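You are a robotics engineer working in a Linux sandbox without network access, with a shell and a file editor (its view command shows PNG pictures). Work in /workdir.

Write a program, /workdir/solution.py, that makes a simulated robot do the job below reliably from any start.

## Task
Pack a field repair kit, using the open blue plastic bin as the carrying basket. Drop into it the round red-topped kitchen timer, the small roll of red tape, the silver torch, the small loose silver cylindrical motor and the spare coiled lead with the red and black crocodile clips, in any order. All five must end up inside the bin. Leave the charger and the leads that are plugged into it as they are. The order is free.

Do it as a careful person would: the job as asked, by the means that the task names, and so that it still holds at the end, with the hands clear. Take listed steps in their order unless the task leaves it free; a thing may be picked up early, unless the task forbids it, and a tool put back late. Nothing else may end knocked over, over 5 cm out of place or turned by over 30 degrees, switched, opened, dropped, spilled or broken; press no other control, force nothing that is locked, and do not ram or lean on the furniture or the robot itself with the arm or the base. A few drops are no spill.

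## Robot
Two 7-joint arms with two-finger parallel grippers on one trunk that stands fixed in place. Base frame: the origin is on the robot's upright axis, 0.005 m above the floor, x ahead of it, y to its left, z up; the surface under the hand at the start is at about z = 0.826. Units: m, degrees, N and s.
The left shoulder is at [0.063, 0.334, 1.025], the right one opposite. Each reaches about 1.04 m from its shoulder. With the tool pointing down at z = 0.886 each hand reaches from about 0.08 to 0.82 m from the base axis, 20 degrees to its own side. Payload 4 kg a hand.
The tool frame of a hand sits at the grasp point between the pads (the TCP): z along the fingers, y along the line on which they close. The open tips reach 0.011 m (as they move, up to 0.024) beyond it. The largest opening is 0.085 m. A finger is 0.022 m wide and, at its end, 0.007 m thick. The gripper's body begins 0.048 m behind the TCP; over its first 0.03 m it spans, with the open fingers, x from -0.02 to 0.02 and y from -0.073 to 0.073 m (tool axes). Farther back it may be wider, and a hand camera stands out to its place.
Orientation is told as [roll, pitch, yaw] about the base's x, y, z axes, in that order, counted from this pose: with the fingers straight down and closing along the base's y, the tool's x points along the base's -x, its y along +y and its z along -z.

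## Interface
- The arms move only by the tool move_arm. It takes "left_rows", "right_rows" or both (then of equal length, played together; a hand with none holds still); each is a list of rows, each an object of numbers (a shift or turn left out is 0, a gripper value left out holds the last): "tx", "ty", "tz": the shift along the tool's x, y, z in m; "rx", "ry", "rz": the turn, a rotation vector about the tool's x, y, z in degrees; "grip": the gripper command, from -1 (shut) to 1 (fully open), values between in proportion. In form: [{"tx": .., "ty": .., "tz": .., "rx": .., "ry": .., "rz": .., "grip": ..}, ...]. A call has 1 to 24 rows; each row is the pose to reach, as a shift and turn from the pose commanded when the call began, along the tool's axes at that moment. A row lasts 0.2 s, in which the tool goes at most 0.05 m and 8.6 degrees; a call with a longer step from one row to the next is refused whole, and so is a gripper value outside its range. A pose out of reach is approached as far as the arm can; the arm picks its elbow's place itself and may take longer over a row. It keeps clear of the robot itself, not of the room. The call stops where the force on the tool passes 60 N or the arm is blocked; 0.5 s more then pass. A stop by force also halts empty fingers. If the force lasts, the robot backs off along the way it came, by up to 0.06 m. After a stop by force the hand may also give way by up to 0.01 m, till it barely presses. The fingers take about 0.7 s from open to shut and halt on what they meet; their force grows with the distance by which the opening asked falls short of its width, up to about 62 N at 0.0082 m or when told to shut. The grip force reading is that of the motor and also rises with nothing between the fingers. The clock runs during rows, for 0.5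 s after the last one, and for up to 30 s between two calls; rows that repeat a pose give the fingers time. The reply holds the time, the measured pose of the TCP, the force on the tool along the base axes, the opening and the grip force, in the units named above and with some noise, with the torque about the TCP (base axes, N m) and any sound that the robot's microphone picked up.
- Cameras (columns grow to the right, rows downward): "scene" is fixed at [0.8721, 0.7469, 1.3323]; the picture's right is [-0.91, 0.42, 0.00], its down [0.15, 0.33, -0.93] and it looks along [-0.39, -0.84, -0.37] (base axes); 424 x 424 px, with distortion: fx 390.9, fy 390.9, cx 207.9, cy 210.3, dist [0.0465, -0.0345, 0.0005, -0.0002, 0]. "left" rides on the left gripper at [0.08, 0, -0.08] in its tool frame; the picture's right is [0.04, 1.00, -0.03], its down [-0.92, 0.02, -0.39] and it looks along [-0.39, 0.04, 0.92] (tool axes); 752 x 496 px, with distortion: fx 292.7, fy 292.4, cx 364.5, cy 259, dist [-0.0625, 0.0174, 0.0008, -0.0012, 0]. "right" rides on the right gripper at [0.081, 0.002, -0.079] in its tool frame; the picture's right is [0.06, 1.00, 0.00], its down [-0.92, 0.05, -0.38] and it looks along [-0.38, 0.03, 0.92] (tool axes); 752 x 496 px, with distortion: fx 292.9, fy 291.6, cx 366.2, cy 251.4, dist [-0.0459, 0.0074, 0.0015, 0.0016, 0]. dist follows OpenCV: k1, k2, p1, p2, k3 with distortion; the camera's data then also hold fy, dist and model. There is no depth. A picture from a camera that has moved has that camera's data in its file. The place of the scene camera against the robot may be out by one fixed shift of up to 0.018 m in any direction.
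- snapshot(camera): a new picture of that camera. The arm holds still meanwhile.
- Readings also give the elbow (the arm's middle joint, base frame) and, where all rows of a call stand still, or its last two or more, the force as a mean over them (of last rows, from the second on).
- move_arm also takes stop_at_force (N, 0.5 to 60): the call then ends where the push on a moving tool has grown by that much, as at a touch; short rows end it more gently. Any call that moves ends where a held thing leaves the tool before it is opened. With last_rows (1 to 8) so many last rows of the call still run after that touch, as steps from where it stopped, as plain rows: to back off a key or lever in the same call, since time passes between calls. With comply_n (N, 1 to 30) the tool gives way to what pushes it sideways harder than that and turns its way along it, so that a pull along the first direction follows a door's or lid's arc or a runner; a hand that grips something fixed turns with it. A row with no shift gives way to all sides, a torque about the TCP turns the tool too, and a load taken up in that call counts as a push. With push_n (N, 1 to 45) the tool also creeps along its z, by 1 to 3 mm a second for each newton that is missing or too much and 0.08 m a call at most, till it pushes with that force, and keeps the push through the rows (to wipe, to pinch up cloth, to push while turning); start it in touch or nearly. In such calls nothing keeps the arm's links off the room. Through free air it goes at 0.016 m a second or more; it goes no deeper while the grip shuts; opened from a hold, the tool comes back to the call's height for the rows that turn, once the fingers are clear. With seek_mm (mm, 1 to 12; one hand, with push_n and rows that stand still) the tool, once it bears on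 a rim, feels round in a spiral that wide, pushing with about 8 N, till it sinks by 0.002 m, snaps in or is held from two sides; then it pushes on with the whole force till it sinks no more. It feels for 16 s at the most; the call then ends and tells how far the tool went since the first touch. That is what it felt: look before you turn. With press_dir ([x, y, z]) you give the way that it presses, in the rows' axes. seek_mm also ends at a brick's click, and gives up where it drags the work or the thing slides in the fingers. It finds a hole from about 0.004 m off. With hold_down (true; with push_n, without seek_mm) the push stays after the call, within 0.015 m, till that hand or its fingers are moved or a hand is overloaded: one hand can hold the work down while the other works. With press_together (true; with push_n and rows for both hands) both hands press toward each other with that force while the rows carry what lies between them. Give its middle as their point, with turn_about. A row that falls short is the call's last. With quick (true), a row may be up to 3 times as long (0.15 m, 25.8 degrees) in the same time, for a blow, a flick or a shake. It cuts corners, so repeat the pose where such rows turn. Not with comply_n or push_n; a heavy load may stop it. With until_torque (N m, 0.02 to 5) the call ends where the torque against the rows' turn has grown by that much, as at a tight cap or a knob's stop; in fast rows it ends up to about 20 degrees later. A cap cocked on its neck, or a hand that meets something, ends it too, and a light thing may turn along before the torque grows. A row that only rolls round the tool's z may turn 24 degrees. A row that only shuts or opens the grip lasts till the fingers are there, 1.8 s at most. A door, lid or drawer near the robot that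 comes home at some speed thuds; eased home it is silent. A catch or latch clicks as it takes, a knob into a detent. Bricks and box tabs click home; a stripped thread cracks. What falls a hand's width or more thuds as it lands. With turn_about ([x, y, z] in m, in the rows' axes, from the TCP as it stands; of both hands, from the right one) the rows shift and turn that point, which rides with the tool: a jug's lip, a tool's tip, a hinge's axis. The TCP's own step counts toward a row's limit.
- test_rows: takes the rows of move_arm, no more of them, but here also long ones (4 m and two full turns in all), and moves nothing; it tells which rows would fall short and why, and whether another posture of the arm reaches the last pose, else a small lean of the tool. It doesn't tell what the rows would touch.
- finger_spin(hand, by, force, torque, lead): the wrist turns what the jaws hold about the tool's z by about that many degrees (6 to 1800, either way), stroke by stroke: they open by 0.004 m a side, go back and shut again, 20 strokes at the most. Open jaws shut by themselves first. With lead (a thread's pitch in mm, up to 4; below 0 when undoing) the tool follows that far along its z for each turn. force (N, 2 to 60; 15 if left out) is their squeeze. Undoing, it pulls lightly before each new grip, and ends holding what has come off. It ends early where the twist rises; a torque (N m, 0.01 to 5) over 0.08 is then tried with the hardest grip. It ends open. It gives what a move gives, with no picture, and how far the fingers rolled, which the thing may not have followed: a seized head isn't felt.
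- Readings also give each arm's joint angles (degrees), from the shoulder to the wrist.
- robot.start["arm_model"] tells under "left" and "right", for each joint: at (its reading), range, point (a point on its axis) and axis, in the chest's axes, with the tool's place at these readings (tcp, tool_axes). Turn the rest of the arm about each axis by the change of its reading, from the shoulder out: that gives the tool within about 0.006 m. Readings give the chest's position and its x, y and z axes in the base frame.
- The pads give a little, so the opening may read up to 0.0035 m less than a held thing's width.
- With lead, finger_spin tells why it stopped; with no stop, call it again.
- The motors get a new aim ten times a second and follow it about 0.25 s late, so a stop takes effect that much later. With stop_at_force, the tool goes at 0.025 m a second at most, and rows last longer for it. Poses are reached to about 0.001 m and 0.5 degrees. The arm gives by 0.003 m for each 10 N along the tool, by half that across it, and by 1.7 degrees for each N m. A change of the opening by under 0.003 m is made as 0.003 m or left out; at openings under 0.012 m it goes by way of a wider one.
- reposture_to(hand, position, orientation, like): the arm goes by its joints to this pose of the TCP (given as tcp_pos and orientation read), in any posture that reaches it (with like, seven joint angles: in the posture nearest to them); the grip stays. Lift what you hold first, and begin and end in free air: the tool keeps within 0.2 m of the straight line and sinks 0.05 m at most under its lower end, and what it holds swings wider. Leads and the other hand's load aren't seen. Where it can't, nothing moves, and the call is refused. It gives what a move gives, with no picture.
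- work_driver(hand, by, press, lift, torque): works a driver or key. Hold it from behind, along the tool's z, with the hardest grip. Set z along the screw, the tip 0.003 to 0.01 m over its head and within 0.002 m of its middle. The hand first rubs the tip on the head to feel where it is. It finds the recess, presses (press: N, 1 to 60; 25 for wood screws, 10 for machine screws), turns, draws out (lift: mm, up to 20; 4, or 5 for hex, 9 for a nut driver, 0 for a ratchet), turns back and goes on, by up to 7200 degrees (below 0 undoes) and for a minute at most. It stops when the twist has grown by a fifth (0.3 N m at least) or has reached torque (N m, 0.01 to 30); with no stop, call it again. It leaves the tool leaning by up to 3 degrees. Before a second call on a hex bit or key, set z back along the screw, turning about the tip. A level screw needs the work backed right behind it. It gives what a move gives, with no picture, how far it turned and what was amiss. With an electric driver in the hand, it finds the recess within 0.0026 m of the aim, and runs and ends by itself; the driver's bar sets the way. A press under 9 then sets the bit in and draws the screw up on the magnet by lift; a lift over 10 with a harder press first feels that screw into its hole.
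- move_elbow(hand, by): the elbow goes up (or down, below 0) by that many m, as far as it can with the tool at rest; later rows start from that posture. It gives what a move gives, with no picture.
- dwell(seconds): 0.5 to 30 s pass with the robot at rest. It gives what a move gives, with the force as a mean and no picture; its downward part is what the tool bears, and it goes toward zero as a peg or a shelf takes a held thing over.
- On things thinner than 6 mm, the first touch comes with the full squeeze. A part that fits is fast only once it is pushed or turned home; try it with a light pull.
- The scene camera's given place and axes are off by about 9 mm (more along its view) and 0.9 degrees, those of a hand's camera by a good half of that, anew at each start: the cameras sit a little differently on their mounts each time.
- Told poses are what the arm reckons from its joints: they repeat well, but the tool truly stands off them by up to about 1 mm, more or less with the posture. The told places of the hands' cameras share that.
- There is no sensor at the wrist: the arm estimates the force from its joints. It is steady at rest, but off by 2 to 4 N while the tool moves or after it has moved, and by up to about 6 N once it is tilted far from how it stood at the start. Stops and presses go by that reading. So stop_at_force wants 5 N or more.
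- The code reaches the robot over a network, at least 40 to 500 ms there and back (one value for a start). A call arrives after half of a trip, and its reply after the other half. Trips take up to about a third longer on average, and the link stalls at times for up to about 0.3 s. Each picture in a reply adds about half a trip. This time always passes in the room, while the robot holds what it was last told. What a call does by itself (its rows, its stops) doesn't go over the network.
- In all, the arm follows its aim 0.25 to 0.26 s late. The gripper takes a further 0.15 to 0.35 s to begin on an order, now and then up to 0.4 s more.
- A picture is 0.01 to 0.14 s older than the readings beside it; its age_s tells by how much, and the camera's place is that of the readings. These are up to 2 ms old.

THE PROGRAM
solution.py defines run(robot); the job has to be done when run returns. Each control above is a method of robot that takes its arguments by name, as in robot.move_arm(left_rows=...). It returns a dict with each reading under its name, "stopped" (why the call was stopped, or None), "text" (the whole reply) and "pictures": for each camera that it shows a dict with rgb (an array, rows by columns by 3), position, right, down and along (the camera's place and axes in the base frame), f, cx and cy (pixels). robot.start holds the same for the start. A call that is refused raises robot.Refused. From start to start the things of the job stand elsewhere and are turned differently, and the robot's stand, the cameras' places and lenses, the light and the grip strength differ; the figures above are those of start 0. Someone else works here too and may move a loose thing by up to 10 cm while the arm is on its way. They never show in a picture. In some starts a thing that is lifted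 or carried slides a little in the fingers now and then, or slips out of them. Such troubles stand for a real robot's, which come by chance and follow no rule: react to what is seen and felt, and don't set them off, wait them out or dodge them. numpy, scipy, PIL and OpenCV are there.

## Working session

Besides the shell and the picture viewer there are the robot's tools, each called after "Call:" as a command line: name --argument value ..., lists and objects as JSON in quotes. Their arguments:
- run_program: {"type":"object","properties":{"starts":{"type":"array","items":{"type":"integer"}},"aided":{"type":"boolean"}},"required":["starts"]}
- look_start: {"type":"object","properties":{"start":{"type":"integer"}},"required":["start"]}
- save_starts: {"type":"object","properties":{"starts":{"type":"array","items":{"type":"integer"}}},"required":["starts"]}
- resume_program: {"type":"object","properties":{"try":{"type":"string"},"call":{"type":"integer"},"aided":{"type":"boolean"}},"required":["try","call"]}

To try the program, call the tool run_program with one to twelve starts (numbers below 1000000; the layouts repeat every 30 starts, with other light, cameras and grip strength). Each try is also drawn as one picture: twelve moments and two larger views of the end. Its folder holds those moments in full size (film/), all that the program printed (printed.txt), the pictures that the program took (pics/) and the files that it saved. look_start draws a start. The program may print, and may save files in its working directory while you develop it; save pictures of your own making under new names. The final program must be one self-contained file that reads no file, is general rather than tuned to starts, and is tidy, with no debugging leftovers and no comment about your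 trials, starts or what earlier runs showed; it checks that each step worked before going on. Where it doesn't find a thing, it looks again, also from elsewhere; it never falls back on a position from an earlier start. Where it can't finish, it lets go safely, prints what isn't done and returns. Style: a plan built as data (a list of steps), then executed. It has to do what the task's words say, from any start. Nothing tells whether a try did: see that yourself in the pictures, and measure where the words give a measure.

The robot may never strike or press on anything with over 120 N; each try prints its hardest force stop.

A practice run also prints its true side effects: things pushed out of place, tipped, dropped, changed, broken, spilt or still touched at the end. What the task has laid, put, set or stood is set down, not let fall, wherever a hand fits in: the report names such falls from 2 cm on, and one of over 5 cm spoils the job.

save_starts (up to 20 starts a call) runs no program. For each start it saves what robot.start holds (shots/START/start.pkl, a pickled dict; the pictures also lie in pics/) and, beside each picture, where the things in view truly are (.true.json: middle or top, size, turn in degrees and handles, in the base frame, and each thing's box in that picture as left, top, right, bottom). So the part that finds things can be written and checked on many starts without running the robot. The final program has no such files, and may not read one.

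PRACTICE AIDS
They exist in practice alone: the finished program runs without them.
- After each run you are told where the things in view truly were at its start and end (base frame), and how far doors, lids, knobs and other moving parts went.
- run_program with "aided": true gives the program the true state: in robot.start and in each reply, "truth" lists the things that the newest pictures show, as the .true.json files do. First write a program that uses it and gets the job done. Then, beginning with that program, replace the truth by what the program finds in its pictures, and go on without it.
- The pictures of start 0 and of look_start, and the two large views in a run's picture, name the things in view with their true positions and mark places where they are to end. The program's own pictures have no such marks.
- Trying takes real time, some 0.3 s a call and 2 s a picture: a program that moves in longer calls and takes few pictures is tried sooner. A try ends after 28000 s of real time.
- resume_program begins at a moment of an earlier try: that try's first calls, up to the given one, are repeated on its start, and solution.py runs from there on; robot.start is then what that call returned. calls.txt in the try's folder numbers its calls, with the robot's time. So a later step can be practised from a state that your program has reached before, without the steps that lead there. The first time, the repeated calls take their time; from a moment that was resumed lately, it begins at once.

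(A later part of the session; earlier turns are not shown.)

View /tmp/m.png

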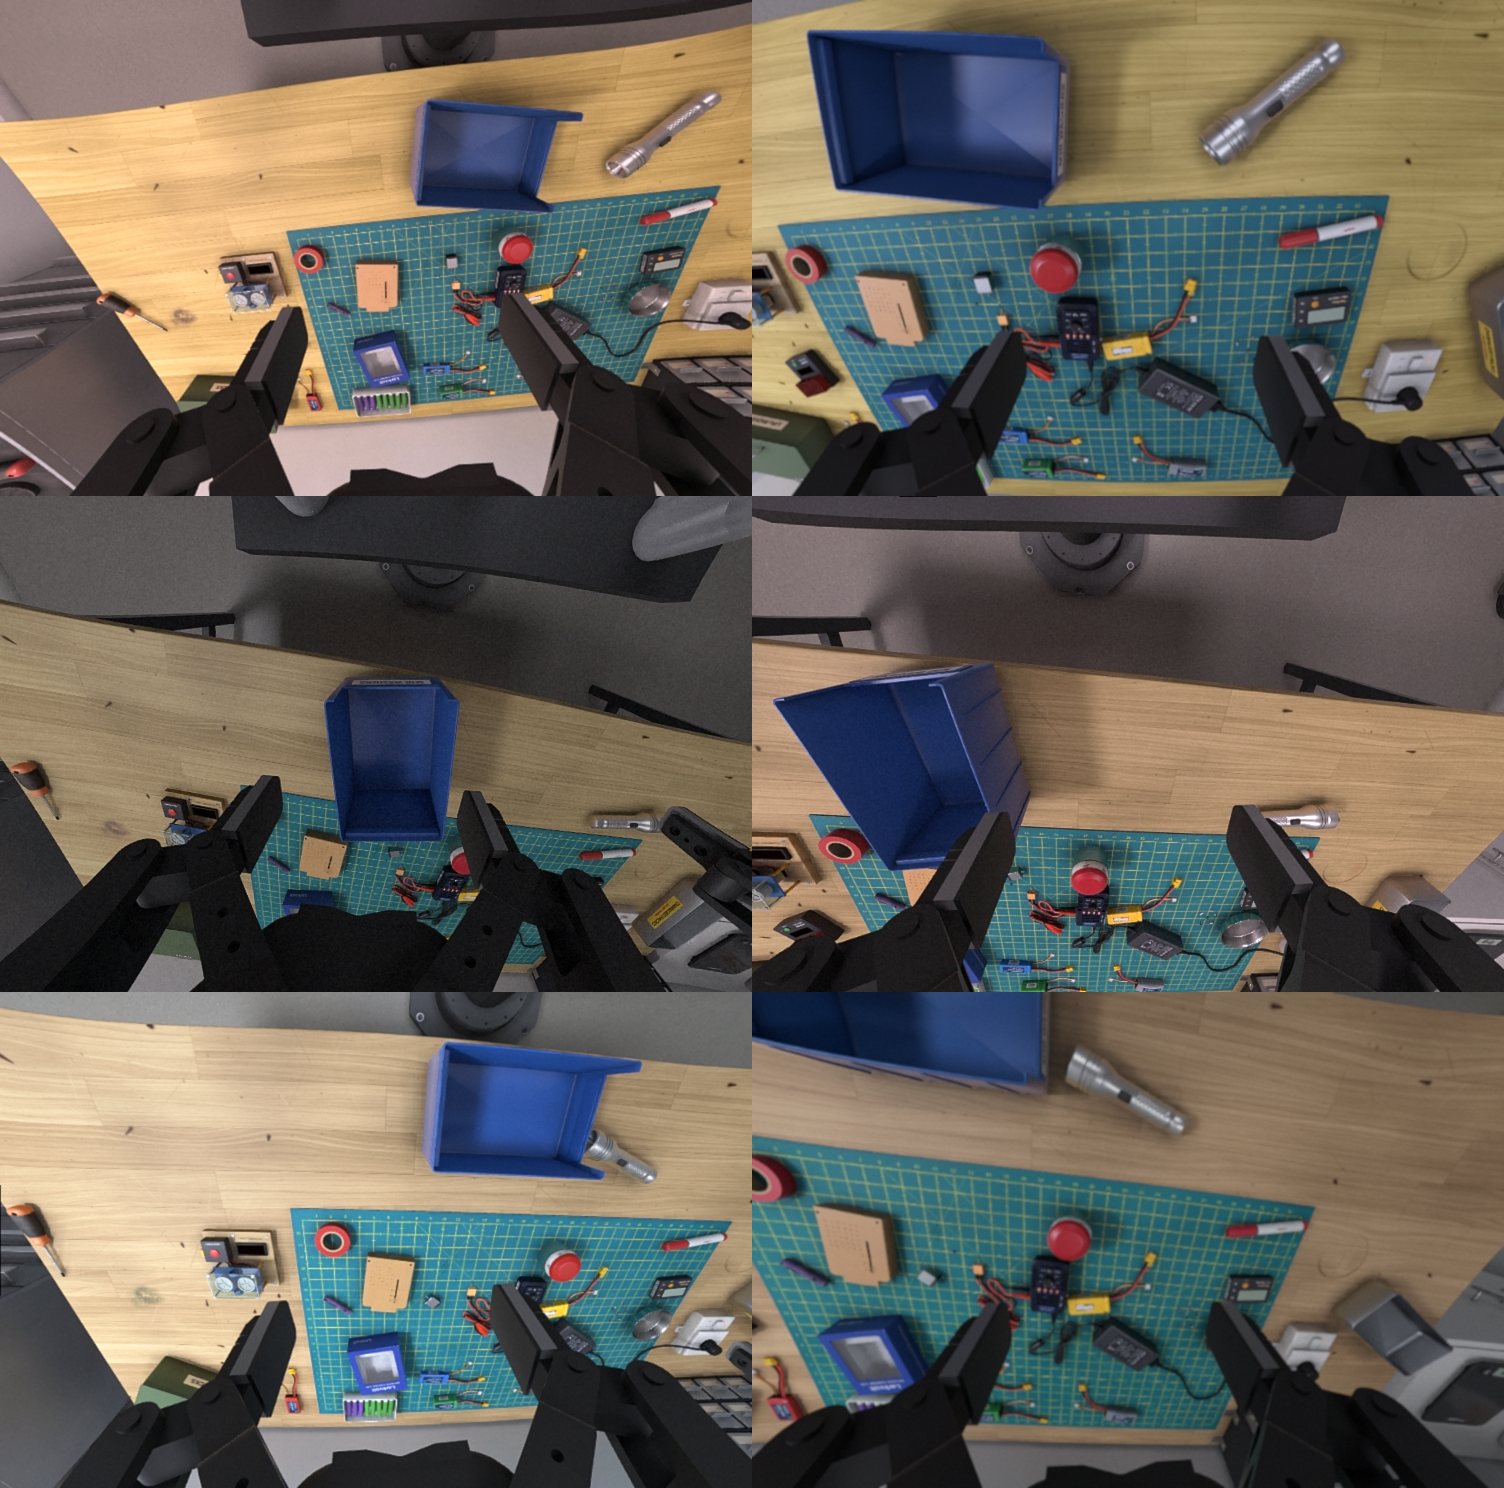

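```bash
cd /workdir && python3 - <<'E'
import pickle,numpy as np
from scipy.spatial.transform import Rotation as Ro
np.set_printoptions(precision=3,suppress=True,linewidth=200)
for s in range(20):
    d=pickle.load(open(f'shots/{s}/start.pkl','rb'))
    for h in ('left','right'):
        R=Ro.from_euler('xyz',d[h+'_orientation'],degrees=True).as_matrix()@np.diag([-1,1,-1])
        p=d['pictures'][h]
        print(s,h[0],R.T@(p['position']-d[h+'_tcp_pos']),R.T@p['along'],p['f'],p['dist'][:2],p['rgb'].shape,d[h+'_orientation'],d[h+'_joint angles'],d['chest position'][2])
E
cat > solution.py <<'E'
import numpy as np, pickle, time
from scipy.spatial.transform import Rotation as Ro
R0=np.diag([-1.,1,-1])
def rot(o): return Ro.from_euler('xyz',o,degrees=True).as_matrix()@R0
class Arm:
    def __init__(s,robot,h):
        s.r=robot;s.h=h;s.take(robot.start)
    def take(s,rep):
        s.rep=rep;s.p=np.array(rep[s.h+'_tcp_pos']);s.R=rot(rep[s.h+'_orientation'])
    def rows(s,p,R,grip=None,n=None):
        d=s.R.T@(np.array(p)-s.p); w=Ro.from_matrix(s.R.T@R).as_rotvec(degrees=True)
        n=n or int(max(1,np.ceil(np.linalg.norm(d)/.045),np.ceil(np.linalg.norm(w)/8.2)))
        out=[]
        for i in range(1,n+1):
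            r=dict(zip(('tx','ty','tz','rx','ry','rz'),map(float,np.r_[d,w]*i/n)))
            if grip is not None:r['grip']=grip
            out.append(r)
        return out
    def go(s,p,R,grip=None,**k):
        t=time.time()
        rep=s.r.move_arm(**{s.h+'_rows':s.rows(p,R,grip)},**k)
        s.take(rep)
        print('go',s.h,np.round(p,3),'->',s.p,rep[s.h+'_orientation'],rep['stopped'],rep[s.h+'_joint angles'],list(rep['pictures']),rep['t'],round(time.time()-t,1))
        return rep
def run(robot):
    T={t['name']:t for t in robot.start['truth']}
    L=Arm(robot,'left');A=Arm(robot,'right')
    print(robot.test_rows(right_rows=A.rows([0.9,-0.1,0.85],R0)))
    rep=L.go([0.45,0.35,1.1],R0)
    print(rep['text']); print(rep.keys())
    A.go([0.5,-0.2,1.1],R0)
    c=np.array(T['insulating tape']['centre'])
    A.go([0.6,-0.2,1.1],rot([0,0,90]))
    A.go([0.6,-0.2,1.1],rot([0,0,180]))
    A.go(c+[0.02,0,0.14],rot([0,0,180]))
    c=np.array(T['spare flywheel motor']['centre'])
    A.go(c+[0,0,0.06],rot([0,0,180]))
    c=np.array(T['crocodile clip lead']['centre'])
    Rt=Ro.from_euler('z',15,degrees=True).as_matrix()@Ro.from_euler('y',-30,degrees=True).as_matrix()@rot([0,0,180])
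    A.go(c+[-0.07,0,0.12],Rt)
    A.go(c+[-0.04,0,0.05],Rt)
    t=time.time();rep=robot.snapshot(camera='scene');print(time.time()-t,rep['text'],rep.keys())
    A.go([0.6,-0.3,1.1],rot([0,0,180]))
    c=np.array(T['kitchen timer']['centre'])
    L.go(c+[0,0,0.1],R0)
    c=np.array(T['torch']['centre'])
    L.go(c+[0.03,0,0.1],R0)
E
```

```text
0 l [ 0.08   0.002 -0.08 ] [-0.385  0.042  0.922] 292.7 [-0.062  0.017] (496, 752, 3) [0.0, 0.0, 0.0] [37.8, 11.1, -1.2, 76.3, 0.2, 92.6, 141.0] 1.0246
0 r [ 0.083  0.001 -0.079] [-0.383  0.024  0.923] 292.9 [-0.046  0.007] (496, 752, 3) [0.0, 0.0, 0.2] [82.4, -5.5, 50.0, 73.3, 4.5, 110.2, 149.2] 1.0246
1 l [ 0.082  0.001 -0.078] [-0.427 -0.041  0.903] 342.3 [-0.11   0.015] (496, 752, 3) [0.0, 0.0, 0.0] [14.9, 20.6, -23.6, 72.0, 8.1, 89.1, 142.7] 1.0248
1 r [ 0.085 -0.005 -0.076] [-0.4   -0.019  0.916] 264.0 [-0.083  0.029] (496, 752, 3) [0.0, 0.0, -0.1] [127.5, -24.9, 78.3, 78.8, 25.2, 105.0, 136.5] 1.0248
2 l [ 0.077  0.007 -0.076] [-0.473 -0.012  0.881] 273.1 [-0.113  0.05 ] (496, 752, 3) [0.0, 0.0, -0.1] [39.5, 10.5, 1.8, 72.7, -0.3, 96.7, 142.4] 1.0248
2 r [ 0.081  0.003 -0.073] [-0.462 -0.012  0.887] 259.3 [-0.062  0.013] (496, 752, 3) [-0.1, 0.0, 0.1] [-48.2, 18.9, -85.7, 84.9, 18.9, 93.5, 144.0] 1.0248
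3 l [ 0.08   0.002 -0.077] [-0.446  0.061  0.893] 277.6 [-0.051  0.017] (496, 752, 3) [0.0, -0.1, 0.0] [34.3, 11.2, -4.8, 65.3, 1.0, 103.5, 141.3] 1.0248
3 r [ 0.083  0.002 -0.081] [-0.434  0.043  0.9  ] 270.4 [-0.115  0.027] (496, 752, 3) [0.1, 0.0, 0.0] [21.6, 4.1, -10.4, 68.4, 0.7, 107.6, 148.2] 1.0248
4 l [ 0.08  -0.003 -0.081] [-0.405  0.068  0.912] 267.0 [-0.054  0.023] (496, 752, 3) [-0.1, -0.1, 0.0] [25.2, 42.6, -25.5, 44.7, 17.0, 95.2, 137.1] 1.0249
4 r [ 0.079  0.003 -0.075] [-0.457  0.037  0.889] 283.7 [-0.086  0.023] (496, 752, 3) [0.0, -0.1, -0.2] [112.9, -33.3, 76.6, 89.8, 32.7, 97.4, 145.8] 1.0249
5 l [ 0.077 -0.001 -0.08 ] [-0.487  0.047  0.872] 277.8 [-0.089  0.015] (496, 752, 3) [0.0, 0.0, -0.1] [34.6, 9.1, -2.5, 70.6, 0.4, 100.3, 143.1] 1.0248
5 r [ 0.082 -0.004 -0.08 ] [-0.472  0.039  0.881] 295.7 [-0.1    0.034] (496, 752, 3) [-0.2, 0.0, -0.1] [115.3, -18.9, 77.4, 80.9, 19.1, 102.8, 145.6] 1.0248
6 l [ 0.077  0.004 -0.077] [-0.363 -0.041  0.931] 273.1 [-0.074  0.02 ] (496, 752, 3) [0.0, 0.0, 0.0] [31.7, 3.4, -0.2, 78.1, 0.0, 98.5, 148.1] 1.0248
6 r [ 0.081  0.004 -0.078] [-0.355  0.021  0.935] 336.7 [-0.088  0.002] (496, 752, 3) [0.0, 0.0, 0.0] [34.6, 8.3, -1.6, 72.6, 0.2, 99.2, 143.8] 1.0248
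7 l [ 0.078  0.002 -0.08 ] [-0.433 -0.053  0.9  ] 304.1 [-0.052  0.007] (496, 752, 3) [0.0, 0.0, 0.0] [28.2, 8.9, -10.2, 76.7, 1.6, 94.6, 141.8] 1.0248
7 r [ 0.083 -0.004 -0.081] [-0.476 -0.031  0.879] 303.9 [-0.063  0.021] (496, 752, 3) [0.0, 0.0, 0.1] [-30.6, 15.1, -65.3, 77.6, 13.7, 95.8, 147.7] 1.0248
8 l [ 0.08   0.003 -0.076] [-0.503 -0.024  0.864] 258.4 [-0.054  0.014] (496, 752, 3) [0.0, 0.0, 0.0] [6.4, 15.3, -25.1, 81.1, 6.4, 85.1, 148.8] 1.0249
8 r [ 0.079 -0.004 -0.078] [-0.353  0.023  0.935] 274.2 [-0.085  0.031] (496, 752, 3) [0.1, -0.1, 0.0] [-26.9, 11.4, -55.3, 78.3, 9.3, 95.0, 152.9] 1.0249
9 l [ 0.078  0.001 -0.075] [-0.464  0.055  0.884] 349.6 [-0.087  0.005] (496, 752, 3) [0.0, 0.0, -0.1] [33.7, 4.1, 1.2, 76.6, -0.1, 99.2, 147.6] 1.0249
9 r [ 0.078 -0.005 -0.076] [-0.36  -0.02   0.933] 311.2 [-0.102  0.025] (496, 752, 3) [0.1, -0.1, -0.1] [-36.0, 15.1, -69.5, 82.0, 14.1, 92.4, 147.8] 1.0249
10 l [ 0.081  0.006 -0.081] [-0.428 -0.02   0.903] 299.6 [-0.066  0.015] (496, 752, 3) [0.0, 0.0, 0.0] [35.5, 11.4, -4.2, 72.5, 0.8, 96.2, 140.5] 1.0249
10 r [ 0.079  0.001 -0.077] [-0.477  0.041  0.878] 283.5 [-0.1    0.024] (496, 752, 3) [0.1, 0.1, 0.0] [114.6, -23.8, 72.0, 86.5, 22.8, 100.3, 140.3] 1.0249
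11 l [ 0.076 -0.001 -0.08 ] [-0.408 -0.061  0.911] 257.9 [-0.091  0.033] (496, 752, 3) [0.0, 0.0, 0.0] [31.6, 9.8, -7.0, 71.8, 1.2, 98.5, 141.7] 1.0246
11 r [ 0.086 -0.006 -0.08 ] [-0.416 -0.017  0.909] 261.8 [-0.081  0.02 ] (496, 752, 3) [0.0, 0.0, 0.0] [49.3, -2.5, 20.9, 80.1, 0.9, 102.2, 151.9] 1.0246
12 l [ 0.081  0.    -0.08 ] [-0.457 -0.014  0.889] 308.9 [-0.053 -0.001] (496, 752, 3) [-0.1, -0.1, 0.0] [3.7, 6.7, -15.4, 76.5, 1.8, 97.0, 161.1] 1.0249
12 r [ 0.078 -0.005 -0.075] [-0.492 -0.068  0.868] 283.0 [-0.055  0.019] (496, 752, 3) [0.0, 0.0, 0.0] [33.1, 5.7, -1.1, 77.3, 0.1, 96.9, 145.9] 1.0249
13 l [ 0.077  0.001 -0.079] [-0.389 -0.034  0.92 ] 326.8 [-0.08   0.011] (496, 752, 3) [0.0, -0.1, -0.2] [18.7, 22.0, -21.5, 67.0, 7.9, 92.2, 141.7] 1.0248
13 r [ 0.079  0.002 -0.075] [-0.366  0.01   0.931] 355.5 [-0.08   0.007] (496, 752, 3) [-0.1, -0.1, -0.1] [131.2, -25.6, 80.5, 79.5, 26.2, 103.6, 134.8] 1.0248
14 l [ 0.076  0.002 -0.078] [-0.417  0.046  0.908] 291.9 [-0.093  0.038] (496, 752, 3) [0.0, 0.0, -0.1] [10.4, 20.1, -28.2, 75.4, 9.4, 86.7, 142.4] 1.0249
14 r [ 0.086 -0.005 -0.08 ] [-0.402  0.035  0.915] 299.9 [-0.115  0.028] (496, 752, 3) [0.0, 0.0, -0.1] [-22.8, 13.7, -55.2, 77.7, 11.3, 94.3, 149.2] 1.0249
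15 l [ 0.082  0.004 -0.076] [-0.412  0.057  0.909] 284.6 [-0.081  0.028] (496, 752, 3) [0.1, 0.1, 0.0] [28.0, -0.6, -0.3, 81.4, 0.0, 99.4, 151.7] 1.0248
15 r [ 0.086 -0.005 -0.075] [-0.409 -0.024  0.912] 308.8 [-0.101  0.026] (496, 752, 3) [0.1, -0.1, 0.2] [34.8, 11.4, -3.6, 61.2, 0.8, 107.3, 142.1] 1.0248
16 l [ 0.079 -0.004 -0.08 ] [-0.474  0.03   0.88 ] 291.2 [-0.067  0.025] (496, 752, 3) [0.0, 0.0, -0.1] [11.4, 19.2, -26.3, 70.0, 8.4, 92.7, 144.0] 1.0245
16 r [ 0.081 -0.002 -0.08 ] [-0.495  0.048  0.868] 280.5 [-0.08   0.023] (496, 752, 3) [0.0, -0.1, 0.0] [-21.5, 12.6, -52.7, 74.2, 10.2, 97.9, 150.9] 1.0245
17 l [ 0.076  0.004 -0.078] [-0.37   0.038  0.928] 313.1 [-0.088  0.029] (496, 752, 3) [0.0, 0.0, 0.0] [31.4, 6.2, -3.4, 77.9, 0.3, 96.0, 145.3] 1.0249
17 r [ 0.085  0.004 -0.078] [-0.382 -0.027  0.924] 328.8 [-0.075  0.009] (496, 752, 3) [-0.1, 0.0, -0.1] [29.4, 10.1, -9.9, 68.0, 1.8, 102.1, 141.2] 1.0249
18 l [ 0.075  0.002 -0.077] [-0.412 -0.052  0.91 ] 294.8 [-0.048  0.009] (496, 752, 3) [-0.1, -0.1, -0.1] [23.8, 23.6, -16.5, 68.6, 6.5, 88.6, 140.9] 1.0246
18 r [ 0.086  0.005 -0.074] [-0.359  0.023  0.933] 295.8 [-0.121  0.022] (496, 752, 3) [0.0, -0.1, 0.0] [114.8, -34.0, 78.5, 92.2, 33.4, 94.5, 144.4] 1.0246
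19 l [ 0.081 -0.005 -0.075] [-0.487  0.065  0.871] 249.7 [-0.061  0.031] (496, 752, 3) [0.0, 0.0, 0.0] [25.9, 19.8, 65.4, 71.9, -18.1, 99.0, -144.8] 1.0247
19 r [ 0.08   0.003 -0.079] [-0.363 -0.031  0.931] 381.8 [-0.123  0.011] (496, 752, 3) [0.0, 0.1, 0.0] [42.9, 16.7, -0.4, 80.1, 0.1, 83.3, 136.7] 1.0247
```

Call:
run_program --starts '[0]' --aided true

```text
start 0: the program ran to its end; ended at 18 s after 13 calls; force stops 0; side effects: none; picture: runs/002_start0/film.png
truly, at the start (base frame, m): crocodile clip lead middle [0.864, -0.097, 0.836], turned -96.0 degrees; parts bin middle [0.463, -0.18, 0.888], turned -177.0 degrees; torch middle [0.54, 0.247, 0.849], turned -58.0 degrees; kitchen timer middle [0.695, 0.131, 0.847], turned 140.0 degrees; insulating tape middle [0.601, -0.261, 0.838], turned 109.0 degrees; spare flywheel motor middle [0.736, -0.208, 0.837], turned 67.0 degrees; timer dial middle [0.695, 0.131, 0.878], turned to 0.0 degrees (shut 0.0, open 355.0)
truly, at the end (base frame, m): crocodile clip lead middle [0.864, -0.097, 0.836], turned -96.0 degrees; parts bin middle [0.463, -0.18, 0.888], turned -177.0 degrees; torch middle [0.54, 0.247, 0.849], turned -58.0 degrees; kitchen timer middle [0.695, 0.131, 0.847], turned 140.0 degrees; insulating tape middle [0.601, -0.261, 0.838], turned 109.0 degrees; spare flywheel motor middle [0.736, -0.208, 0.837], turned 67.0 degrees; timer dial middle [0.695, 0.131, 0.878], turned to 0.0 degrees (shut 0.0, open 355.0); marker pen middle [0.686, 0.381, 0.838], turned -84.0 degrees; yellow pack main plug middle [0.747, 0.183, 0.833], turned 65.0 degrees; yellow pack balance plug middle [0.805, 0.183, 0.831], turned -1.0 degrees; yellow pack black wire middle [0.798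, 0.15, 0.834]; yellow pack red wire middle [0.801, 0.152, 0.834]; yellow pack black balance wire middle [0.807, 0.142, 0.83]; yellow pack yellow balance wire middle [0.809, 0.143, 0.83]; yellow pack red balance wire middle [0.813, 0.143, 0.83]; cell checker middle [0.811, 0.378, 0.837], turned -90.0 degrees
truly, parts that move: timer dial turns from 0 (shut) to 355 (open) degrees: 0 at the start, 0 to 0 on the way, 0 at the end; upper feed lip turns from 0 (shut) to 10 (open) degrees: -0 at the start, -0 to -0 on the way, -0 at the end; charge current dial turns from 0 (shut) to 250 (open) degrees: 50 at the start, 50 to 50 on the way, 50 at the end
ning: 0.0853
left_gripper_force: 0.0
left_joint angles: [-30.0, 13.5, -34.9, 83.6, 7.6, 85.3, 175.4]
left_elbow: [0.1379, 0.383, 1.435]
right_tcp_pos: [0.3121, -0.2094, 1.2434]
right_orientation: [0.0, 0.0, 0.2]
right_force: [0.8, -0.4, -0.7]
right_moment: [0.01, 0.16, 0.0]
right_opening: 0.0853
right_gripper_force: 0.1
right_joint angles: [82.4, -5.6, 50.0, 73.4, 4.5, 110.2, 149.2]
right_elbow: [0.063, -0.3671, 1.4441]
left joints allow a turn about the tool's z of: [0.0, -360.0]
chest position: [-0.0001, 0.0001, 1.0246]
chest axes: [[1.0, 0.0, 0.0], [0.0, 1.0, 0.0001], [0.0, -0.0001, 1.0]]
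dict_keys(['stopped', 'text', 't', 'left_tcp_pos', 'left_orientation', 'left_force', 'left_moment', 'left_opening', 'left_gripper_force', 'left_joint angles', 'left_elbow', 'right_tcp_pos', 'right_orientation', 'right_force', 'right_moment', 'right_opening', 'right_gripper_force', 'right_joint angles', 'right_elbow', "left joints allow a turn about the tool's z of", 'chest position', 'chest axes', 'truth', 'pictures'])
go right [ 0.5 -0.2  1.1] -> [ 0.4997 -0.2004  1.0998] [0.0, 0.1, 0.2] None [39.9, 21.9, 37.3, 72.8, -13.1, 89.6, 175.6] [] 5.2 1.7
go right [ 0.6 -0.2  1.1] -> [ 0.5551 -0.1998  1.1002] [-0.1, -0.2, 49.9] None [-13.9, 57.0, -104.1, 58.3, 66.5, 117.3, 175.5] [] 8.4 2.2
go right [ 0.6 -0.2  1.1] -> [ 0.5541 -0.1996  1.0987] [-0.1, -0.1, 50.4] None [-14.0, 57.0, -104.1, 58.7, 66.3, 117.1, 175.7] [] 9.9 0.9
go right [ 0.621 -0.261  0.978] -> [ 0.5536 -0.1999  1.0971] [-0.6, -0.3, 50.9] None [-14.1, 57.7, -105.6, 59.7, 67.6, 117.6, 175.3] [] 10.7 0.6
go right [ 0.736 -0.208  0.897] -> [ 0.5536 -0.1997  1.0958] [-0.5, -0.8, 51.5] None [-14.6, 57.9, -106.0, 60.4, 67.5, 117.0, 175.5] [] 11.4 0.7
go right [ 0.794 -0.097  0.956] -> [ 0.5541 -0.1987  1.0946] [-0.4, -0.7, 52.0] None [-14.4, 58.0, -105.9, 60.4, 67.6, 116.9, 175.9] [] 12.2 0.5
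go right [ 0.824 -0.097  0.886] -> [ 0.5537 -0.1985  1.0932] [-0.9, -0.9, 52.0] None [-14.4, 58.6, -107.3, 61.2, 68.8, 117.4, 175.1] [] 12.9 0.6
0.39877843856811523 taken dict_keys(['stopped', 'text', 'taken', 'truth', 'pictures'])
go right [ 0.6 -0.3  1.1] -> [ 0.5529 -0.1981  1.0923] [-0.9, -0.9, 52.5] None [-14.5, 58.7, -107.3, 61.6, 68.8, 117.3, 175.3] [] 13.8 0.6
go left [0.695 0.131 0.947] -> [0.6951 0.1317 0.9462] [0.1, 0.2, 0.0] None [10.5, 59.0, -28.3, 32.4, 24.0, 91.9, 154.8] [] 16.2 1.6
go left [0.57  0.247 0.949] -> [0.5703 0.2469 0.9482] [0.0, 0.0, 0.0] None [-9.6, 36.8, -33.0, 79.2, 20.4, 69.9, 154.9] [] 18.4 1.3
```

```bash
cd /workdir && ls -R runs | head -40; head -c 1500 runs/002_start0/printed.txt; cat runs/002_start0/calls.txt | cut -c1-300
```

```text
runs:
002_start0

runs/002_start0:
calls.txt
film
film.png
pics
printed.txt
solution.py

runs/002_start0/film:
00_0s.png
01_0s.png
02_5s.png
03_5s.png
04_11s.png
05_11s.png
06_13s.png
07_13s.png
08_18s.png
09_18s.png
10_18s.png
11_18s.png

runs/002_start0/pics:
000_left.json
000_left.png
000_right.json
000_right.png
000_scene.json
000_scene.png
012_scene.json
012_scene.png
{'stopped': None, 'text': 'right hand would fall short: row 12, 13, 14, 15, 16 (row 12: joint 4 at its end (1 is at the shoulder); short by 0.035 m and 0.0 degrees; no clear posture reaches the last pose from here)', 'right hand would fall short': 'row 12, 13, 14, 15, 16 (row 12: joint 4 at its end (1 is at the shoulder); short by 0.035 m and 0.0 degrees; no clear posture reaches the last pose from here)', 'truth': [{'name': 'crocodile clip lead', 'centre': [0.864, -0.097, 0.836], 'size': [0.08, 0.076, 0.017], 'yaw': -96.0, 'tilt': 0, 'foot_top_z': [0.827, 0.844]}, {'name': 'parts bin', 'centre': [0.463, -0.18, 0.888], 'size': [0.155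, 0.239, 0.126], 'yaw': -177.0, 'tilt': 0, 'foot_top_z': [0.825, 0.951], 'handles': [[0.456, -0.064, 0.891]]}, {'name': 'torch', 'centre': [0.54, 0.247, 0.849], 'size': [0.178, 0.047, 0.047], 'yaw': -58.0, 'tilt': 0, 'foot_top_z': [0.825, 0.873], 'handles': [[0.526, 0.267, 0.844]]}, {'name': 'kitchen timer', 'centre': [0.695, 0.131, 0.847], 'size': [0.064, 0.064, 0.036], 'yaw': 140.0, 'tilt': 0, 'foot_top_z': [0.829, 0.864]}, {'name': 'insulating tape', 'centre': [0.601, -0.261, 0.838], 'size': [0.061, 0.061, 0.019], 'yaw': 109.0, 'tilt': 0, 'foot_top_z': [0.829, 0.847]}, {'name': 'spare flywheel motor', 'centre': [0.736, -0.208, 0.837], 'size': [0.036, 0.022, 0.016], 'yaw': 67.0, 'tilt': 0, 'foot_top_z': [0.829, 0.845]}, {'name': 'timer dial', 'centre': [0.695, 0.131, 0.878], 'moves': 'turns', 'axis': [0.0, 0.0, -1.0], 'pivot': [0.695, 0.131, 0.81 0.1 s test_rows
2 2.6 s move_arm
3 5.2 s move_arm
4 8.4 s move_arm
5 9.9 s move_arm
6 10.7 s move_arm
7 11.4 s move_arm
8 12.2 s move_arm
9 12.9 s move_arm
10 13.0 s snapshot
11 13.8 s move_arm
12 16.2 s move_arm
13 18.4 s move_arm
```

View /workdir/runs/002_start0/film.png

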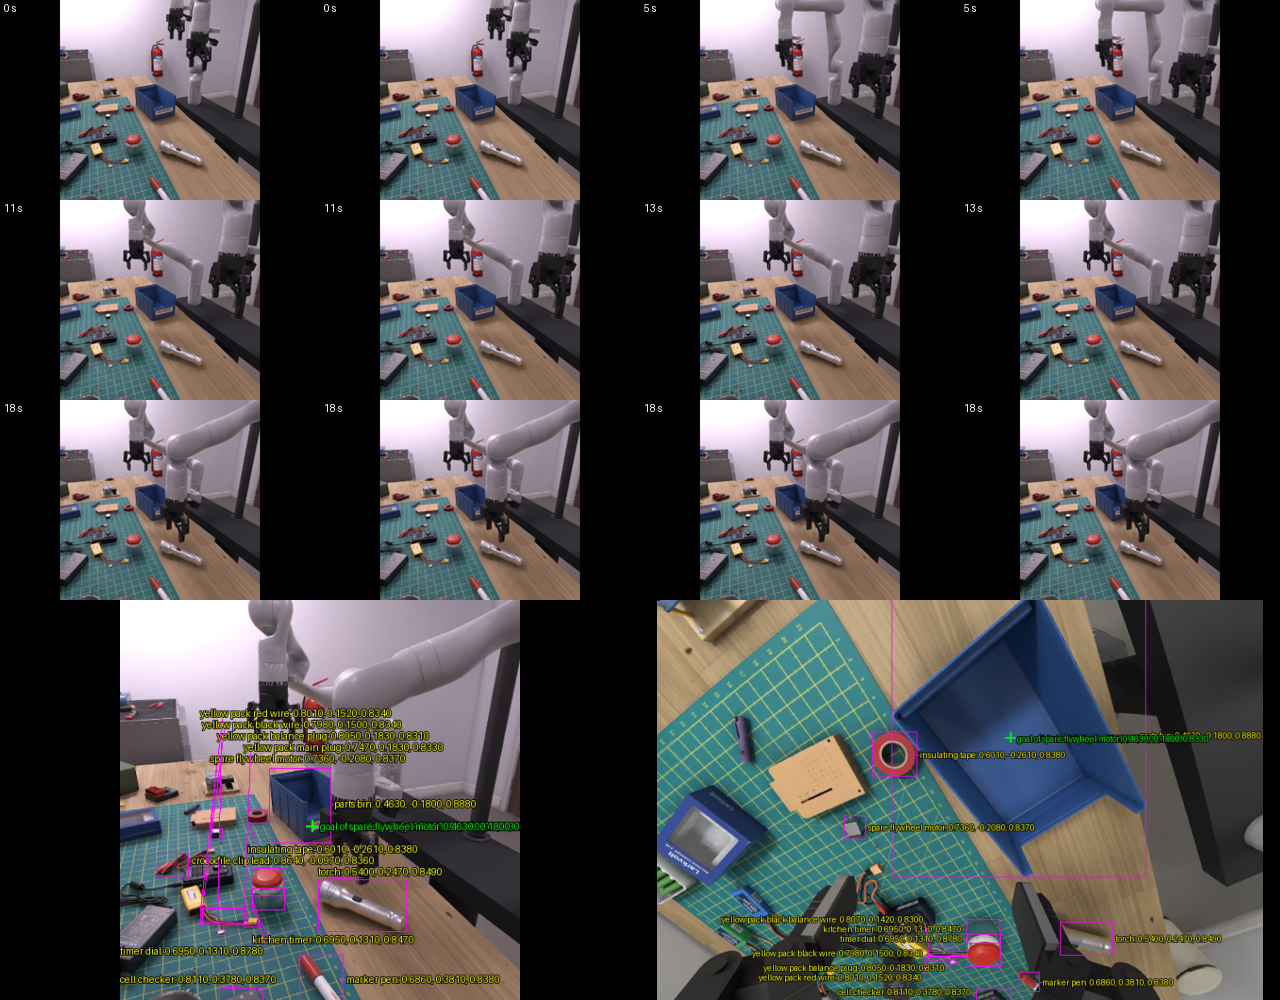

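```bash
cd /workdir && cat > solution.py <<'E'
import numpy as np, pickle, time
from scipy.spatial.transform import Rotation as Ro
R0=np.diag([-1.,1,-1])
def rot(o): return Ro.from_euler('xyz',o,degrees=True).as_matrix()@R0
def att(h,tilt=0,az=None):
    az=h if az is None else az
    a=np.radians(az)
    return Ro.from_rotvec(np.array([np.sin(a),-np.cos(a),0])*tilt,degrees=True).as_matrix()@rot([0,0,h+180])
class Arm:
    def __init__(s,robot,h):
        s.r=robot;s.h=h;s.take(robot.start)
    def take(s,rep):
        s.rep=rep;s.p=np.array(rep[s.h+'_tcp_pos']);s.R=rot(rep[s.h+'_orientation'])
    def rows(s,p,R,grip=None,n=None):
        d=s.R.T@(np.array(p)-s.p); w=Ro.from_matrix(s.R.T@R).as_rotvec(degrees=True)
        n=n or int(max(1,np.ceil(np.linalg.norm(d)/.045),np.ceil(np.linalg.norm(w)/8.2)))
        out=[]
        for i in range(1,n+1):
            r=dict(zip(('tx','ty','tz','rx','ry','rz'),map(float,np.r_[d,w]*i/n)))
            if grip is not None:r['grip']=grip
            out.append(r)
        return out
    def go(s,p,R,grip=None,**k):
        t=time.time()
        rep=s.r.move_arm(**{s.h+'_rows':s.rows(p,R,grip)},**k)
        s.take(rep)
        print('go',s.h,np.round(p,3),'->',s.p,rep[s.h+'_orientation'],rep['stopped'],rep[s.h+'_joint angles'],rep['t'],round(time.time()-t,1),[(k,v) for k,v in rep.items() if k not in s.r.start])
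        s.r.dwell(seconds=.5)
        s.r.snapshot(camera=s.h)
        return rep
    def re(s,p,R,like):
        rep=s.r.reposture_to(hand=s.h,position=list(p),orientation=Ro.from_matrix(R@R0).as_euler('xyz',degrees=True).tolist(),like=like)
        s.take(rep)
        print('re',s.h,np.round(p,3),'->',s.p,rep[s.h+'_orientation'],rep['stopped'],rep[s.h+'_joint angles'],rep['t'])
        s.r.snapshot(camera=s.h)
def run(robot):
    T={t['name']:t for t in robot.start['truth']}
    L=Arm(robot,'left');A=Arm(robot,'right')
    L.re([0.45,0.33,1.15],att(0,15),[0,10,0,75,0,80,0])
    A.re([0.45,-0.33,1.15],att(0,15),[0,10,0,75,0,80,0])
    c=np.array(T['parts bin']['centre'])
    A.go(c+[-0.03,0,0.2],att(0,24))
    A.go(c+[0.0,0.1,0.15],att(90,0))
    c=np.array(T['insulating tape']['centre'])
    A.go([0.6,-0.2,1.1],att(0))
    A.go(c+[0.02,0,0.1],att(0))
    c=np.array(T['spare flywheel motor']['centre'])
    A.go(c+[0,0,0.04],att(0))
    c=np.array(T['crocodile clip lead']['centre'])
    A.go(c+[-0.07,0,0.12],att(15,30))
    A.go(c+[-0.04,0,0.05],att(15,30))
    A.go(c+[-0.05,-0.03,0.05],att(40,60))
    A.go([0.6,-0.3,1.1],att(0))
    c=np.array(T['kitchen timer']['centre'])
    L.go(c+[0,0,0.1],att(0))
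    L.go(c+[-.08,0.08,0.06],att(-45,70))
    c=np.array(T['torch']['centre'])
    L.go(c+[-0.03,0,0.1],att(0,20))
E
```

```text
(no output)
```

Call:
run_program --starts '[0]' --aided true

```text
start 0: the program ran to its end; ended at 58 s after 40 calls; force stops 0; side effects: none; picture: runs/003_start0/film.png
truly, at the start (base frame, m): crocodile clip lead middle [0.864, -0.097, 0.836], turned -96.0 degrees; parts bin middle [0.463, -0.18, 0.888], turned -177.0 degrees; torch middle [0.54, 0.247, 0.849], turned -58.0 degrees; kitchen timer middle [0.695, 0.131, 0.847], turned 140.0 degrees; insulating tape middle [0.601, -0.261, 0.838], turned 109.0 degrees; spare flywheel motor middle [0.736, -0.208, 0.837], turned 67.0 degrees; timer dial middle [0.695, 0.131, 0.878], turned to 0.0 degrees (shut 0.0, open 355.0)
truly, at the end (base frame, m): crocodile clip lead middle [0.864, -0.097, 0.836], turned -96.0 degrees; parts bin middle [0.463, -0.18, 0.888], turned -177.0 degrees; torch middle [0.54, 0.247, 0.849], turned -58.0 degrees; kitchen timer middle [0.695, 0.131, 0.847], turned 140.0 degrees; insulating tape middle [0.601, -0.261, 0.838], turned 109.0 degrees; spare flywheel motor middle [0.736, -0.208, 0.837], turned 67.0 degrees; timer dial middle [0.695, 0.131, 0.878], turned to 0.0 degrees (shut 0.0, open 355.0); marker pen middle [0.686, 0.381, 0.838], turned -84.0 degrees; yellow pack main plug middle [0.747, 0.183, 0.833], turned 65.0 degrees; dart magazine middle [0.719, -0.297, 0.84], turned -101.0 degrees; magazine follower middle [0.769, -0.307, 0.84], slid to -0.0 (shut 0.0, open 0.069); upper feed lip middle [0.785, -0.31, 0.848], turned to -0.0 degrees (shut 0.0, open 10.0); yellow pack balance plug middle [0.805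, 0.183, 0.831], turned -1.0 degrees; yellow pack black wire middle [0.798, 0.15, 0.834]; yellow pack red wire middle [0.801, 0.152, 0.834]; torn foam dart middle [0.774, -0.407, 0.835]
truly, parts that move: timer dial turns from 0 (shut) to 355 (open) degrees: 0 at the start, 0 to 0 on the way, 0 at the end; left flywheel turns from 0 (shut) to 360 (open) degrees: 0 at the start, 0 to 0 on the way, 0 at the end; rev button slides from 0 (shut) to 2 (open) mm: -0 at the start, -0 to -0 on the way, -0 at the end; right flywheel turns from 0 (shut) to 360 (open) degrees: 0 at the start, 0 to 0 on the way, 0 at the end; magazine follower slides from 0 (shut) to 69 (open) mm: -0 at the start, -0 to -0 on the way, -0 at the end; charger start button slides from 0 (shut) to 2 (open) mm: -0 at the start, -0 to -0 on the way, -0 at the end; upper feed lip turns from 0 (shut) to 10 (open) degrees: -0 at the start, -0 to -0 on the way, -0 at the end; charge current dial turns from 0 (shut) to 250 (open) degrees: 50 at the start, 50 to 50 on the way, 50 at the end
 90.2, 0.2, 75.7, 0.2] 16.1
go right [ 0.433 -0.18   1.088] -> [ 0.4334 -0.1813  1.0883] [-0.2, 24.1, -180.0] None [23.3, -2.2, -7.0, 105.9, 13.9, 55.9, -36.0] 18.4 1.2 [("right joints allow a turn about the tool's z of", [140.0, -210.0])]
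go right [ 0.463 -0.08   1.038] -> [ 0.4634 -0.0792  1.0379] [-0.1, -0.2, -90.2] None [21.8, 24.6, -15.7, 77.6, 6.7, 78.9, 52.3] 22.6 1.8 [("right joints allow a turn about the tool's z of", [280.0, -170.0])]
go right [ 0.6 -0.2  1.1] -> [ 0.6004 -0.2007  1.1004] [-0.2, 0.0, 179.9] None [15.6, 35.4, 5.7, 46.9, -3.5, 97.8, -11.6] 26.5 1.6 [("right joints allow a turn about the tool's z of", [180.0, -200.0])]
go right [ 0.621 -0.261  0.938] -> [ 0.6206 -0.2601  0.9377] [0.1, 0.1, 180.0] None [10.6, 39.4, 6.8, 69.8, -4.4, 71.0, -4.0] 29.8 1.2 [("right joints allow a turn about the tool's z of", [200.0, -210.0])]
go right [ 0.736 -0.208  0.877] -> [ 0.7359 -0.2076  0.8766] [0.2, -0.1, 179.9] None [11.9, 62.8, 6.8, 32.8, -5.9, 84.7, -8.3] 32.3 0.8 [("right joints allow a turn about the tool's z of", [180.0, -190.0])]
go right [ 0.794 -0.097  0.956] -> [ 0.7935 -0.0976  0.9577] [0.0, 30.2, -164.8] None [19.9, 47.6, 4.3, 57.8, -2.6, 44.5, -1.3] 35.2 1.1 [("right joints allow a turn about the tool's z of", [200.0, -200.0])]
go right [ 0.824 -0.097  0.886] -> [ 0.8246 -0.0969  0.8857] [-0.1, 30.1, -164.9] None [18.7, 55.9, 3.7, 54.1, -3.1, 40.0, -0.5] 37.5 0.7 [("right joints allow a turn about the tool's z of", [200.0, -200.0])]
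go right [ 0.814 -0.127  0.886] -> [ 0.8143 -0.127   0.8861] [0.0, 59.8, -140.2] None [-22.1, 65.6, -50.2, 83.1, 10.5, -2.5, 43.9] 40.4 1.1 [("right joints allow a turn about the tool's z of", [360.0, -220.0])]
go right [ 0.6 -0.3  1.1] -> [ 0.5991 -0.3003  1.099 ] [-0.1, 0.1, 179.8] None [-0.3, 32.8, -7.1, 52.0, 3.8, 95.3, -5.5] 44.2 1.6 [("right joints allow a turn about the tool's z of", [190.0, -200.0])]
go left [0.695 0.131 0.947] -> [0.6946 0.129  0.948 ] [-0.2, -0.1, 179.9] None [18.0, 56.7, 1.7, 32.9, -1.3, 90.5, -16.9] 47.8 1.4 [("left joints allow a turn about the tool's z of", [200.0, -170.0])]
go left [0.615 0.211 0.907] -> [0.6148 0.2122 0.9065] [0.4, 70.4, 135.4] None [-55.1, 71.5, -65.1, 122.1, 27.6, -18.7, 51.3] 52.2 1.8 [("left joints allow a turn about the tool's z of", [180.0, -340.0])]
go left [0.51  0.247 0.949] -> [0.5105 0.2466 0.9486] [-0.3, 20.0, 179.6] None [33.3, 15.0, 24.4, 113.8, -4.4, 32.8, -7.1] 56.5 1.8 [("left joints allow a turn about the tool's z of", [250.0, -230.0])]
```

```bash
cd /workdir && ls runs/003_start0/pics; cat > mont.py <<'E'
import sys
from PIL import Image, ImageDraw
def mont(files,cols,out='/tmp/m.png',scale=1):
    ims=[Image.open(f).convert('RGB') if isinstance(f,str) else Image.fromarray(f) for f in files]
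    w=int(max(i.width for i in ims)*scale);h=int(max(i.height for i in ims)*scale)
    im=Image.new('RGB',(w*cols,h*((len(ims)+cols-1)//cols)))
    for k,i in enumerate(ims):
        i=i.resize((int(i.width*scale),int(i.height*scale)),Image.LANCZOS)
        if isinstance(files[k],str): ImageDraw.Draw(i).text((3,3),files[k][-32:],fill=(255,255,0))
        im.paste(i,(w*(k%cols),h*(k//cols)))
    im.save(out)
if __name__=='__main__':
    mont(sys.argv[3:],int(sys.argv[1]),scale=float(sys.argv[2]))
E
python3 mont.py 2 1 $(ls runs/003_start0/pics/*.png | grep -v 000_ | head -6); cp /tmp/m.png /tmp/m1.png;  python3 mont.py 2 1 $(ls runs/003_start0/pics/*.png | grep -v 000_ | sed -n '7,10p;13,14p')
```

```text
000_left.json
000_left.png
000_right.json
000_right.png
000_scene.json
000_scene.png
003_left.json
003_left.png
006_right.json
006_right.png
009_right.json
009_right.png
013_right.json
013_right.png
016_right.json
016_right.png
020_right.json
020_right.png
024_right.json
024_right.png
027_right.json
027_right.png
031_right.json
031_right.png
034_right.json
034_right.png
038_right.json
038_right.png
041_left.json
041_left.png
045_left.json
045_left.png
049_left.json
049_left.png
```

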